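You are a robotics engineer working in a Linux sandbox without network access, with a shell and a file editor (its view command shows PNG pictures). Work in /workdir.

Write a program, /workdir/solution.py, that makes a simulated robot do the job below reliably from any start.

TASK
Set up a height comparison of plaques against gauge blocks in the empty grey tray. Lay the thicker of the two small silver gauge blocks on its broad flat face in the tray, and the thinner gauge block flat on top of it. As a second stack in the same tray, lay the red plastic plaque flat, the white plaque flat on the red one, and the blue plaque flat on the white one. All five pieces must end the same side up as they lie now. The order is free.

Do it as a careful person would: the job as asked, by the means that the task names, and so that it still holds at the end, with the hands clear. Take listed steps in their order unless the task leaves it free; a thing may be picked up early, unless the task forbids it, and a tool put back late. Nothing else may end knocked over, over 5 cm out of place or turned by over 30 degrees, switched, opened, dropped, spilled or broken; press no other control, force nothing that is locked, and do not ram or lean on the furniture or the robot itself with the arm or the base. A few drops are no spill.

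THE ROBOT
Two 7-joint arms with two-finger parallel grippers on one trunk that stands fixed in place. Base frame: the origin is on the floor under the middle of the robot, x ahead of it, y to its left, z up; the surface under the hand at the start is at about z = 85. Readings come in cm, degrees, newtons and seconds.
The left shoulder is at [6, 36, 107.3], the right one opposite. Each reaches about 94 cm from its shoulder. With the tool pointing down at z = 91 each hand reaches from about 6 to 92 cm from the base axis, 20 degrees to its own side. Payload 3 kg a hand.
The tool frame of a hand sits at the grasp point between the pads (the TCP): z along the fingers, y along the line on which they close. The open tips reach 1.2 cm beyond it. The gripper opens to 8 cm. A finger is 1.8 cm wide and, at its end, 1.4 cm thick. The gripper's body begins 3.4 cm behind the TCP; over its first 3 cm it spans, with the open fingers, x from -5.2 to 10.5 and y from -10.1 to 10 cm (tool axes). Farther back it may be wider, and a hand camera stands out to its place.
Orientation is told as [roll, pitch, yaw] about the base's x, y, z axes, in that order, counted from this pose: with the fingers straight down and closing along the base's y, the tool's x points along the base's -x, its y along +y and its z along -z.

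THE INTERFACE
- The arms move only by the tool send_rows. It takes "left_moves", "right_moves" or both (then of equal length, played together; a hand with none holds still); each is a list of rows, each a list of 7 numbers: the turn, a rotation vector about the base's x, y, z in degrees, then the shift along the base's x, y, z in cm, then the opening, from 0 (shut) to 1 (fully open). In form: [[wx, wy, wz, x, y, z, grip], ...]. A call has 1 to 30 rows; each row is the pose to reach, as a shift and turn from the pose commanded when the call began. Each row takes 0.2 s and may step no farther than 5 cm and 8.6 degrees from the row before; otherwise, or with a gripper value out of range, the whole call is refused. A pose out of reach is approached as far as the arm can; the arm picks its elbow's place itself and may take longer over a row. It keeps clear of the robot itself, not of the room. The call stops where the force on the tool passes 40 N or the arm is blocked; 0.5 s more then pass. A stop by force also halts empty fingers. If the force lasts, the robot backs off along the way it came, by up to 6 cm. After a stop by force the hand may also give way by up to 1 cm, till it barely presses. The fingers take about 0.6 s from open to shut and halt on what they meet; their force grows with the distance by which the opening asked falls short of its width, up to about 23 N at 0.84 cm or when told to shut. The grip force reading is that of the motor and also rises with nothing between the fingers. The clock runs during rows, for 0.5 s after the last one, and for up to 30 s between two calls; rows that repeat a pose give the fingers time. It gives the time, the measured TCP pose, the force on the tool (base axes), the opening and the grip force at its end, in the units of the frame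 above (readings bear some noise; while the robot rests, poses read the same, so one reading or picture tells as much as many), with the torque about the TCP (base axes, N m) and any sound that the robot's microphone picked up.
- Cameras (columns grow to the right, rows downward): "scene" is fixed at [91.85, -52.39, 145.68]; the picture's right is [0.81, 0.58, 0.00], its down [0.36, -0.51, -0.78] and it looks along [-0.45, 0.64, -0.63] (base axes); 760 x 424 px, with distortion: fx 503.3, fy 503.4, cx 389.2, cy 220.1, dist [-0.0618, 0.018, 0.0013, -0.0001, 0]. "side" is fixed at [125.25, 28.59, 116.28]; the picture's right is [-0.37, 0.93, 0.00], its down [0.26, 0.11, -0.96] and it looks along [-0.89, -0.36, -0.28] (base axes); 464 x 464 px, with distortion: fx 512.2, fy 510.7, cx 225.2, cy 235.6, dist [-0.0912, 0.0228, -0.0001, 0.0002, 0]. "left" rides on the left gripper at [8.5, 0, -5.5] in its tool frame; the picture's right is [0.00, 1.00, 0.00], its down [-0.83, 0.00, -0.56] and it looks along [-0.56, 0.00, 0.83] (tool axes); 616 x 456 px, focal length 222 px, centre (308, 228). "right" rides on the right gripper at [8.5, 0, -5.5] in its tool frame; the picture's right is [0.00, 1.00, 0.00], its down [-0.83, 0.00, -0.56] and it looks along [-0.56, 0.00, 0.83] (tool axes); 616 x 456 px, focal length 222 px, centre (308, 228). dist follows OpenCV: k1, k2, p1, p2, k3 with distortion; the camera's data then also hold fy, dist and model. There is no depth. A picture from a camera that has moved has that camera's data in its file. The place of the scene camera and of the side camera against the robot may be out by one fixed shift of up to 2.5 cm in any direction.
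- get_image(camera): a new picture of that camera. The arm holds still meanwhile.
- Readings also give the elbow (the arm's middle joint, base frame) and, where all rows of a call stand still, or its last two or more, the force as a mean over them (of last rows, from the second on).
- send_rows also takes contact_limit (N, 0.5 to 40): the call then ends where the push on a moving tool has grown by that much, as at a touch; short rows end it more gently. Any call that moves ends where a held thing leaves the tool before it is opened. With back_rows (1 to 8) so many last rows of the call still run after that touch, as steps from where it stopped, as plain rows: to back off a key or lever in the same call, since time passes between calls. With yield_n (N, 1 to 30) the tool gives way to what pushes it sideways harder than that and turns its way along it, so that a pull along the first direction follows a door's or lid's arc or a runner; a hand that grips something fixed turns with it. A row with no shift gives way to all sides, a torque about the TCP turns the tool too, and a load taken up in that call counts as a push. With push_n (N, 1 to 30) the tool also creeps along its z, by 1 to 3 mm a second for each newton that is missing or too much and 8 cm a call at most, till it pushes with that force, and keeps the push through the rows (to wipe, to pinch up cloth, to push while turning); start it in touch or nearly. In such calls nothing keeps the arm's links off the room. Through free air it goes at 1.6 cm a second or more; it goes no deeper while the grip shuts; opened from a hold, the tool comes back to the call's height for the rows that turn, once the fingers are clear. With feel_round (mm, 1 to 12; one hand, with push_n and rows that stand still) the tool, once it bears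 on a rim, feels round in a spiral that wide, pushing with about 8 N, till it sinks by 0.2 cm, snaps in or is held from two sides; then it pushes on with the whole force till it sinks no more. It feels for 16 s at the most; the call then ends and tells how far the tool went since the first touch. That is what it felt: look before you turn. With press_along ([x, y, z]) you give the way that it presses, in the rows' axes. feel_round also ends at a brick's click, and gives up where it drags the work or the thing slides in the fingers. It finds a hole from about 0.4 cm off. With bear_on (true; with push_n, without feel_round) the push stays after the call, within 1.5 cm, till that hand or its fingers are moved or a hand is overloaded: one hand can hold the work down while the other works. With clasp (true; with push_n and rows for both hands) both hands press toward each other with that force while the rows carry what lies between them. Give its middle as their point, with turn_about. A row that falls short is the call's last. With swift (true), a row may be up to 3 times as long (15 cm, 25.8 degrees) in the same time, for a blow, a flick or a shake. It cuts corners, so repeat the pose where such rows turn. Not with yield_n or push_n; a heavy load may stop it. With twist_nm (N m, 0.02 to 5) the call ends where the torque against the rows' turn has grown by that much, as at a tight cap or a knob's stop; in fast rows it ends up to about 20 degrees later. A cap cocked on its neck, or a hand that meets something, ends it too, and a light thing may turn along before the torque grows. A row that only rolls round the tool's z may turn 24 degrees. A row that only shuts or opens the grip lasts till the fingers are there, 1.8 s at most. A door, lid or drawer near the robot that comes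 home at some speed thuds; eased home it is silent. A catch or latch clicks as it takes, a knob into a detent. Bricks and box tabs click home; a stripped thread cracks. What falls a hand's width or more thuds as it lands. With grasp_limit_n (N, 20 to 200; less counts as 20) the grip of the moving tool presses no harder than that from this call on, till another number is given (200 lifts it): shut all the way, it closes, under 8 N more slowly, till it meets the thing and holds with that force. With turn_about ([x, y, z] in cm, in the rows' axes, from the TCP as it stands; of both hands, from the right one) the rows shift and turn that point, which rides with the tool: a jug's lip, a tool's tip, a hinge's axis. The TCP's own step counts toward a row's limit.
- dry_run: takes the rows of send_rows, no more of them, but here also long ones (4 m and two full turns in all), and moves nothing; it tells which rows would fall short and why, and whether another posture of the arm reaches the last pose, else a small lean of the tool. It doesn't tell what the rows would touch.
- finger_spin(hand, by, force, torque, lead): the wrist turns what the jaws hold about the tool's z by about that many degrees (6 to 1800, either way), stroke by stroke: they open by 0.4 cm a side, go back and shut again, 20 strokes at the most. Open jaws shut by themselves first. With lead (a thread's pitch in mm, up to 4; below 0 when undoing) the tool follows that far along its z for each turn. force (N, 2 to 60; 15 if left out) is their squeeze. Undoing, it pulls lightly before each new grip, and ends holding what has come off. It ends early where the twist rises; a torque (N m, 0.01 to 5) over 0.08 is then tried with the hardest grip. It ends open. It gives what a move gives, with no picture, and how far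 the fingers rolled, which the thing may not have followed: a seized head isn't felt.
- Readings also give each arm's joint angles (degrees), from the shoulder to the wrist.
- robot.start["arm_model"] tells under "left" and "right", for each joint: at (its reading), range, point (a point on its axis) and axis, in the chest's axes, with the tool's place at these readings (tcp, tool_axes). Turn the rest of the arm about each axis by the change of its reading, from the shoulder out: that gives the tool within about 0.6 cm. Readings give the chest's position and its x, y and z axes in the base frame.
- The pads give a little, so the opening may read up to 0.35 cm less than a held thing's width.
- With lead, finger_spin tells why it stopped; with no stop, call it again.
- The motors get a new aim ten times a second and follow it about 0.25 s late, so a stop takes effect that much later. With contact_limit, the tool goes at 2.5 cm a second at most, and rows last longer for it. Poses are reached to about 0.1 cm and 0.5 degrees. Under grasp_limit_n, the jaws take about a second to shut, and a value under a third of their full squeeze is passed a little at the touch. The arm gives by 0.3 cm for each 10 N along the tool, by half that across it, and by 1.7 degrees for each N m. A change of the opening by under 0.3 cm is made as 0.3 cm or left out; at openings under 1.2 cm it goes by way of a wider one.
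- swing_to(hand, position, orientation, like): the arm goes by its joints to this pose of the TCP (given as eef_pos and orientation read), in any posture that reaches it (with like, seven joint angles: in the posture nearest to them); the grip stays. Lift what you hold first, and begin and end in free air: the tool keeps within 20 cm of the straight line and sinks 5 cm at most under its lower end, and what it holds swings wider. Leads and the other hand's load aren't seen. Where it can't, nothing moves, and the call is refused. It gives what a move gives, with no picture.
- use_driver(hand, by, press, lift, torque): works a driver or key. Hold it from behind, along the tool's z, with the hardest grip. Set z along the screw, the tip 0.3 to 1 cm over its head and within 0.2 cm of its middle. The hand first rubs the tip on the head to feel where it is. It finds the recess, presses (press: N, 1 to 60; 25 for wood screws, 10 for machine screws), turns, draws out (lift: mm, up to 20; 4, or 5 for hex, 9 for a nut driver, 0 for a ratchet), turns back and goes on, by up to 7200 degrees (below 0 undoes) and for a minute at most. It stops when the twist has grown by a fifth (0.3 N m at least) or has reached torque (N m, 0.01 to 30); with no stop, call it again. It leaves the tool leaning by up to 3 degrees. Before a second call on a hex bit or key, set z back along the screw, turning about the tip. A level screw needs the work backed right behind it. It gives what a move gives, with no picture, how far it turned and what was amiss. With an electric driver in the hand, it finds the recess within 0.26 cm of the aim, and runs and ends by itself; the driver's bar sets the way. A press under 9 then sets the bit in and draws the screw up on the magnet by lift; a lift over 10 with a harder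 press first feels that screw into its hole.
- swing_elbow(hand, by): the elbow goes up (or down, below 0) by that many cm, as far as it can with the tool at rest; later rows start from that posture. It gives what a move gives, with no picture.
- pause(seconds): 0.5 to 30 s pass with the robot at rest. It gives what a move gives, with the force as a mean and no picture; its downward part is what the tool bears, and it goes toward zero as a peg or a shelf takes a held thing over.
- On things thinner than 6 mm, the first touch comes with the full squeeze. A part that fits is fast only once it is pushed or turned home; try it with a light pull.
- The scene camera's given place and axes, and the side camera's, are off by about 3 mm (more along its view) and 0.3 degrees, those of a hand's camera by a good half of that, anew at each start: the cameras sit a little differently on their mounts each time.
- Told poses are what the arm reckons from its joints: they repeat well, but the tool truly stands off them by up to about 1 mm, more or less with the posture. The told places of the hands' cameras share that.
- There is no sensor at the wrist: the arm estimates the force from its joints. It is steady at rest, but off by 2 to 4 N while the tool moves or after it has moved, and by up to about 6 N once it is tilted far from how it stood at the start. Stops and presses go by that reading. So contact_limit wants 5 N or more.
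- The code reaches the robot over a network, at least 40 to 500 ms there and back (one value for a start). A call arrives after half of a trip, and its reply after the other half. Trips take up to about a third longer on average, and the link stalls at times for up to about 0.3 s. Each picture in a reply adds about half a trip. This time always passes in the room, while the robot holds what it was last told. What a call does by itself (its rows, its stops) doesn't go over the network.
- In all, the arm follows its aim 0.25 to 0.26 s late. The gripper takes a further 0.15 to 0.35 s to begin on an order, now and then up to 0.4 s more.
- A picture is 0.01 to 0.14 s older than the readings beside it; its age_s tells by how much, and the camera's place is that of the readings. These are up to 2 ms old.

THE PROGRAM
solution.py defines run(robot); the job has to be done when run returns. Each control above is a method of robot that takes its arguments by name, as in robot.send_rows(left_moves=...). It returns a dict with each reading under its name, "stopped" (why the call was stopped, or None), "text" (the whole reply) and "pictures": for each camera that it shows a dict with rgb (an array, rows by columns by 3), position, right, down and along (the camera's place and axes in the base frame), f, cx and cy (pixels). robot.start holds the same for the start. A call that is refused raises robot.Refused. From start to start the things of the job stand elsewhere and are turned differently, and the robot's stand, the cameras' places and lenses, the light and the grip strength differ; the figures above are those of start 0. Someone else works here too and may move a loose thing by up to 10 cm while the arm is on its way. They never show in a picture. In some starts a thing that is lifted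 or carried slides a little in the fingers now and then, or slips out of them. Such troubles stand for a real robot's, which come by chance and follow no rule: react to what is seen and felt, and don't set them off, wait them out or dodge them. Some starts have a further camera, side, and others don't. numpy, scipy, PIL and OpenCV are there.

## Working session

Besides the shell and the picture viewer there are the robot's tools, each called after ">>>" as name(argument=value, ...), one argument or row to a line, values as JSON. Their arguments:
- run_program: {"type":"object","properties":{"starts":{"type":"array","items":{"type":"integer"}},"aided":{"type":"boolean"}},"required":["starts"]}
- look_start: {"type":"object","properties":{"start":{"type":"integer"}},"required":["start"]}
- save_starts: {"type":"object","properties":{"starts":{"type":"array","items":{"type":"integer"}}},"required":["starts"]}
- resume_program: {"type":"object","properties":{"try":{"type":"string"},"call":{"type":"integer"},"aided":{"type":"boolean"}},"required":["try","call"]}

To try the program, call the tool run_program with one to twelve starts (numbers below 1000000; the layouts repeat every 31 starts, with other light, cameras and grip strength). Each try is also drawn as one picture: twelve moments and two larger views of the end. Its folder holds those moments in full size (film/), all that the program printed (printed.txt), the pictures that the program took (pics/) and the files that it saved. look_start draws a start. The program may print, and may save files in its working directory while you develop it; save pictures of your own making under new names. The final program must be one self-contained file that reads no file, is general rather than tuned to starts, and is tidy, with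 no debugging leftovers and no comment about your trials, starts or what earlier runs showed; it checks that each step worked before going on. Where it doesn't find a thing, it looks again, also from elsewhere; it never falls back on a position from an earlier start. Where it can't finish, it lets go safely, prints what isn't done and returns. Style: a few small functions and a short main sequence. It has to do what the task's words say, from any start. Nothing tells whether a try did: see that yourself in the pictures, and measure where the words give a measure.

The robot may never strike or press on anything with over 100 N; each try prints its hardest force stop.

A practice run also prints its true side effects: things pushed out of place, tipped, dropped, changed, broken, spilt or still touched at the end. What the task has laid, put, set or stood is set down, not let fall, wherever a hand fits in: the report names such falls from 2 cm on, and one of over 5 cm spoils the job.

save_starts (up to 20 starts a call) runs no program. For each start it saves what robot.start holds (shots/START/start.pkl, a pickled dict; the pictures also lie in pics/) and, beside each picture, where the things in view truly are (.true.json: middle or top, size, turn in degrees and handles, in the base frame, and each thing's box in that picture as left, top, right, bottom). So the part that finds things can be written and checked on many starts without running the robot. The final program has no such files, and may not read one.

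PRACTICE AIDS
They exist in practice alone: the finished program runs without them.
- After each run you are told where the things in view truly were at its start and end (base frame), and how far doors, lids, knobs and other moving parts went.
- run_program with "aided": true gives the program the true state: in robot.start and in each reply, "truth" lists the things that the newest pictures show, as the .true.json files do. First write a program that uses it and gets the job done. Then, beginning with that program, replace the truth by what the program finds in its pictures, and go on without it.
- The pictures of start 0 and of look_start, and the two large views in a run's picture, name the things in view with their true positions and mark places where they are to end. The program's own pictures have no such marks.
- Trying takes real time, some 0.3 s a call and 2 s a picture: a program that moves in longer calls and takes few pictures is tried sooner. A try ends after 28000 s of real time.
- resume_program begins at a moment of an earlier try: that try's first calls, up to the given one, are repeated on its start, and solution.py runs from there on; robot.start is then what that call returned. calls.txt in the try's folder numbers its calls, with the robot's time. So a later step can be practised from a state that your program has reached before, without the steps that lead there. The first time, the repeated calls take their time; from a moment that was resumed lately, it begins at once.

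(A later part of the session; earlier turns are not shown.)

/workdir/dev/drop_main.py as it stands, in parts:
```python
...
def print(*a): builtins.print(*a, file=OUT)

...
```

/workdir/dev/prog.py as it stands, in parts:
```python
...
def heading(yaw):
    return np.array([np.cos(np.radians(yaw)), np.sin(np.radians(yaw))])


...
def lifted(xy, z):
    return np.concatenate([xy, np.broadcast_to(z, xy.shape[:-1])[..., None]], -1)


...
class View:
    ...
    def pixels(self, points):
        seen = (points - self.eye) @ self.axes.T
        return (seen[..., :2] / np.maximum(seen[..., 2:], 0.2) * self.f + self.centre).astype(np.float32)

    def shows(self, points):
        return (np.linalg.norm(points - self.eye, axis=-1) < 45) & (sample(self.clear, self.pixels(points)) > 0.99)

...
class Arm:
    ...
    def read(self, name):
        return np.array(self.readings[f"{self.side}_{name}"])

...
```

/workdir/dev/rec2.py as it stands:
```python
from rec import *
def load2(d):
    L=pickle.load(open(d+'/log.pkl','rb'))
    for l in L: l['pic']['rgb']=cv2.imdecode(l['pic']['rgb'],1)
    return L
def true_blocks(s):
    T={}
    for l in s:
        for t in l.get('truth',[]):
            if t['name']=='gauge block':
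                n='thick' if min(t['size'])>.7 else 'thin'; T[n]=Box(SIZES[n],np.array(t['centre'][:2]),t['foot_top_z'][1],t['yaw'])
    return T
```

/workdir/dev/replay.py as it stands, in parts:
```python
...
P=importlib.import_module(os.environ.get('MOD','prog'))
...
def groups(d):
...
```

```bash
cd /workdir/dev; cat > faces.py <<'E'
from replay import *
END={4999:((77.9,8.3,-91),(76.9,-.8,179)),5001:((79.2,-13,-90),(78,-4.1,-179)),5005:((65,-5.9,18),(65.9,-14.5,19)),5006:((73.4,-4.2,94),(82.2,-9.2,2)),
5007:((75.7,-10.8,95),(75.8,-18.7,4)),5008:((70.3,-13.2,13),(70.1,-19.5,14)),5011:((81,3.9,10),(81.3,-8.5,10)),5014:((70,3.4,99),(70.1,-5,-170)),
5015:((73.6,-15.3,88),(71.8,-22.7,176)),5016:((70,-3.7,70),(76.1,-11.4,160)),5017:((69.4,-5.3,99),(70.2,-12.8,8)),5018:((80.7,-6,2),(78.6,6.1,1))}
def crop(v,x,y,yaw,z,w):
    g=np.moveaxis(np.mgrid[-.33:.33:106j,-.5:.5:160j],0,-1)*w
    pts=P.lifted(np.array([x,y])+g[...,1:]*P.heading(yaw)-g[...,:1]*P.heading(yaw+90),z)
    return cv2.remap(v.rgb,v.pixels(pts),None,cv2.INTER_CUBIC),v.shows(pts).mean()
def best(S,x,y,yaw,z,w,sharp=False):
    c=[]
    for v in S:
        im,sh=crop(v,x,y,yaw,z,w); d=np.linalg.norm(v.eye-[x,y,z])
        if sh>.97: c.append((cv2.GaussianBlur(im,(0,0),2)[40:66,45:115].std((0,1)).mean()/d**2 if sharp else -d,im))
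    return max(c,key=lambda t:t[0])[1] if c else np.zeros((106,160,3))
rows=[]
for s,(p,b) in END.items():
    S=[v for k,v in groups('../runs/023_start%d'%s) if k=='survey']; found={}
    for sv in S:
        im=best(sv,*p,86.4,8.6); r,g,bl=np.median(im[25:80,30:130],(0,1))
        found['red' if r>1.5*bl else 'blue' if bl>1.5*r else 'white']=im
    row=[found.get(n,np.zeros((106,160,3))) for n in('red','white','blue')]
    for sv in S[-3:]:
        im=best(sv,*b,86.9 if sv is S[-1] else 86.4,4.8,True); lo,hi=np.percentile(im,[1,99]); row.append((im-lo)/(hi-lo)*255)
    r=np.ascontiguousarray(np.clip(np.hstack(row),0,255).astype(np.uint8)); cv2.putText(r,str(s),(2,13),0,.5,(255,255,0),1); rows.append(r)
cv2.imwrite('/tmp/faces.png',np.vstack(rows)[...,::-1])
E
python3 faces.py
```

```text
(no output)
```

View /tmp/faces.png

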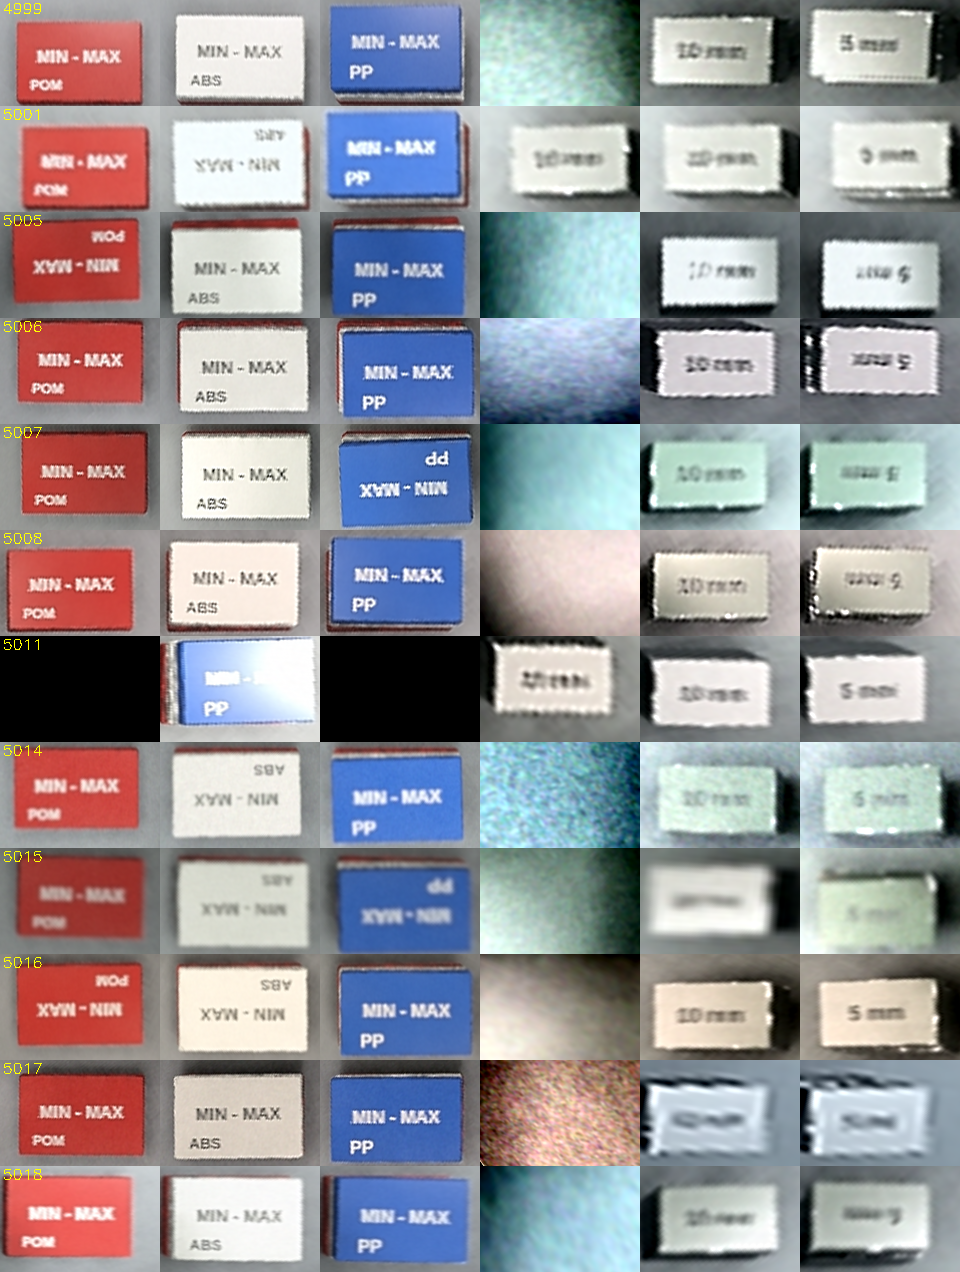

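```bash
cd /workdir/dev; cat > faces2.py <<'E'
exec(open('faces.py').read().split('rows=[]')[0])
S=[v for k,v in groups('../runs/023_start5011') if k=='survey']
rows=[np.hstack([crop(sv[i],81,3.9,10,86.2,8.6)[0] for i in (0,1,2,4,5,6)]) for sv in S[1:4]]
cv2.imwrite('/tmp/faces.png',np.clip(np.vstack(rows),0,255).astype(np.uint8)[...,::-1])
for s in (4999,5014,5016,5018):
    print(s,' '.join('(%.0f,%.0f)'%tuple(v.tcp[:2]) if k=='near' else 'S' for k,v in groups('../runs/023_start%d'%s)))
E
python3 faces2.py; cmp prog.py ../solution.py && echo same; cat ../runs/023_start5018/printed.txt
```

```text
4999 S (50,-11) S (58,-9) S (74,28) S (75,26) S (65,27) S (61,8) S (61,3) S
5014 S (51,-14) S (75,24) S (77,18) S (62,20) S (49,12) S (50,-2) S
5016 S (49,-21) S (68,19) S (58,16) S (52,20) S (50,2) S (54,-13) S
5018 S (52,-14) S (80,17) S (56,10) S (70,23) S (56,10) S (67,8) S (56,1) S
same
Both stacks are in place.
```

View /tmp/faces.png

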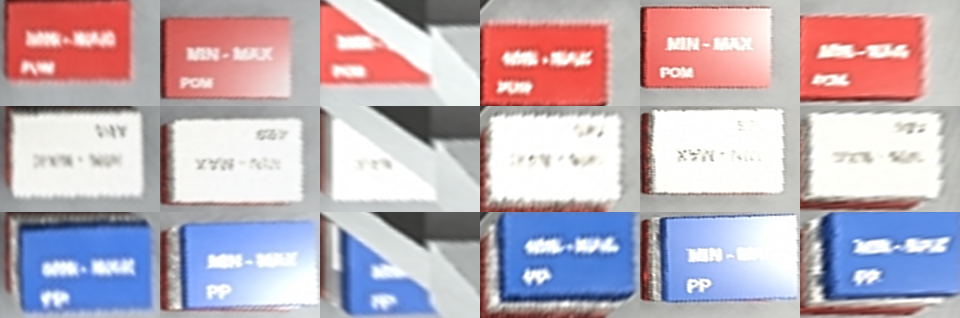

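View /workdir/runs/023_start5018/film.png

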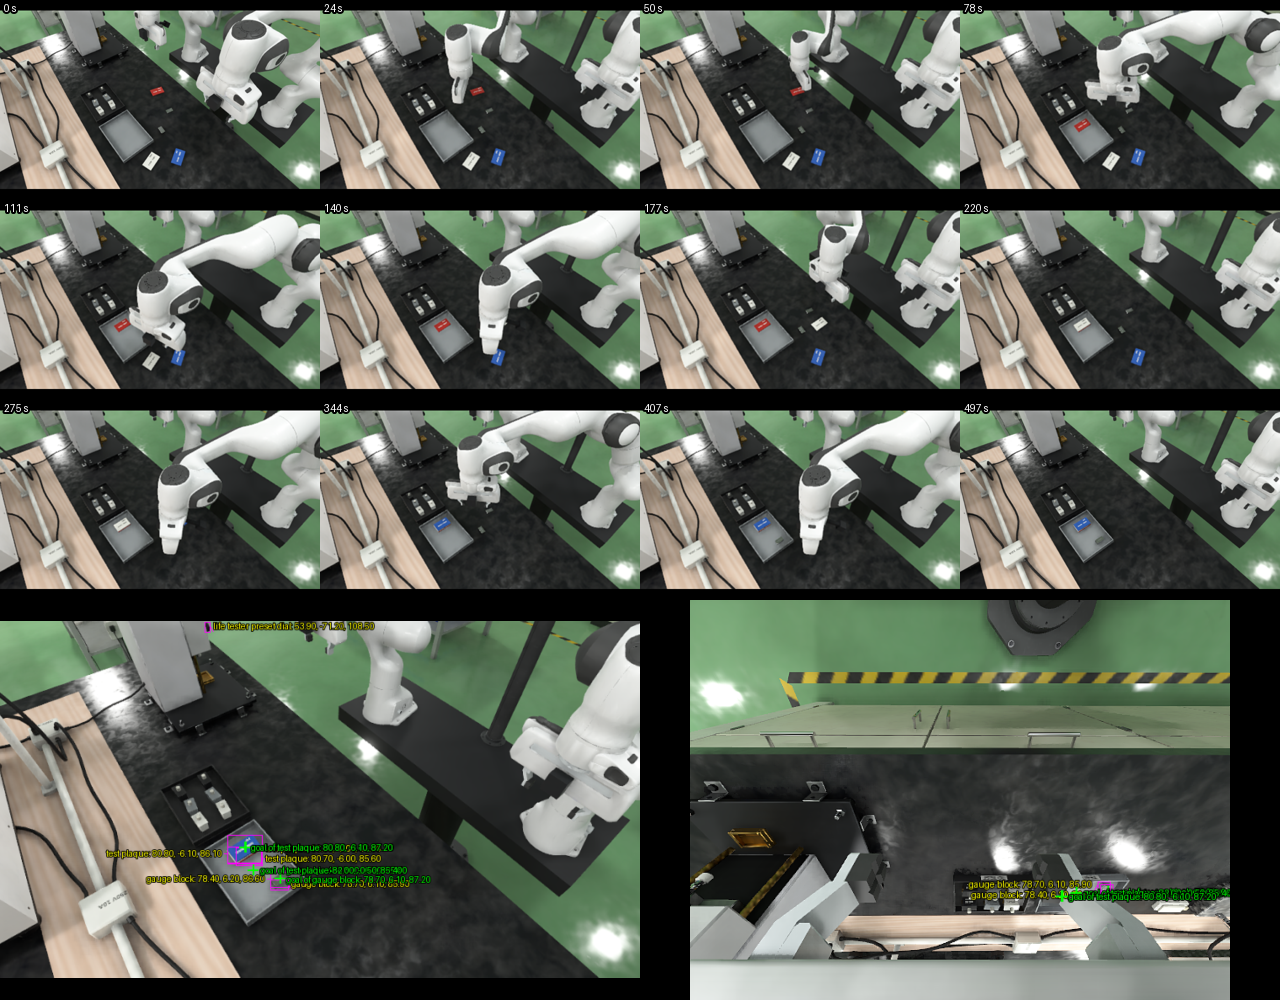

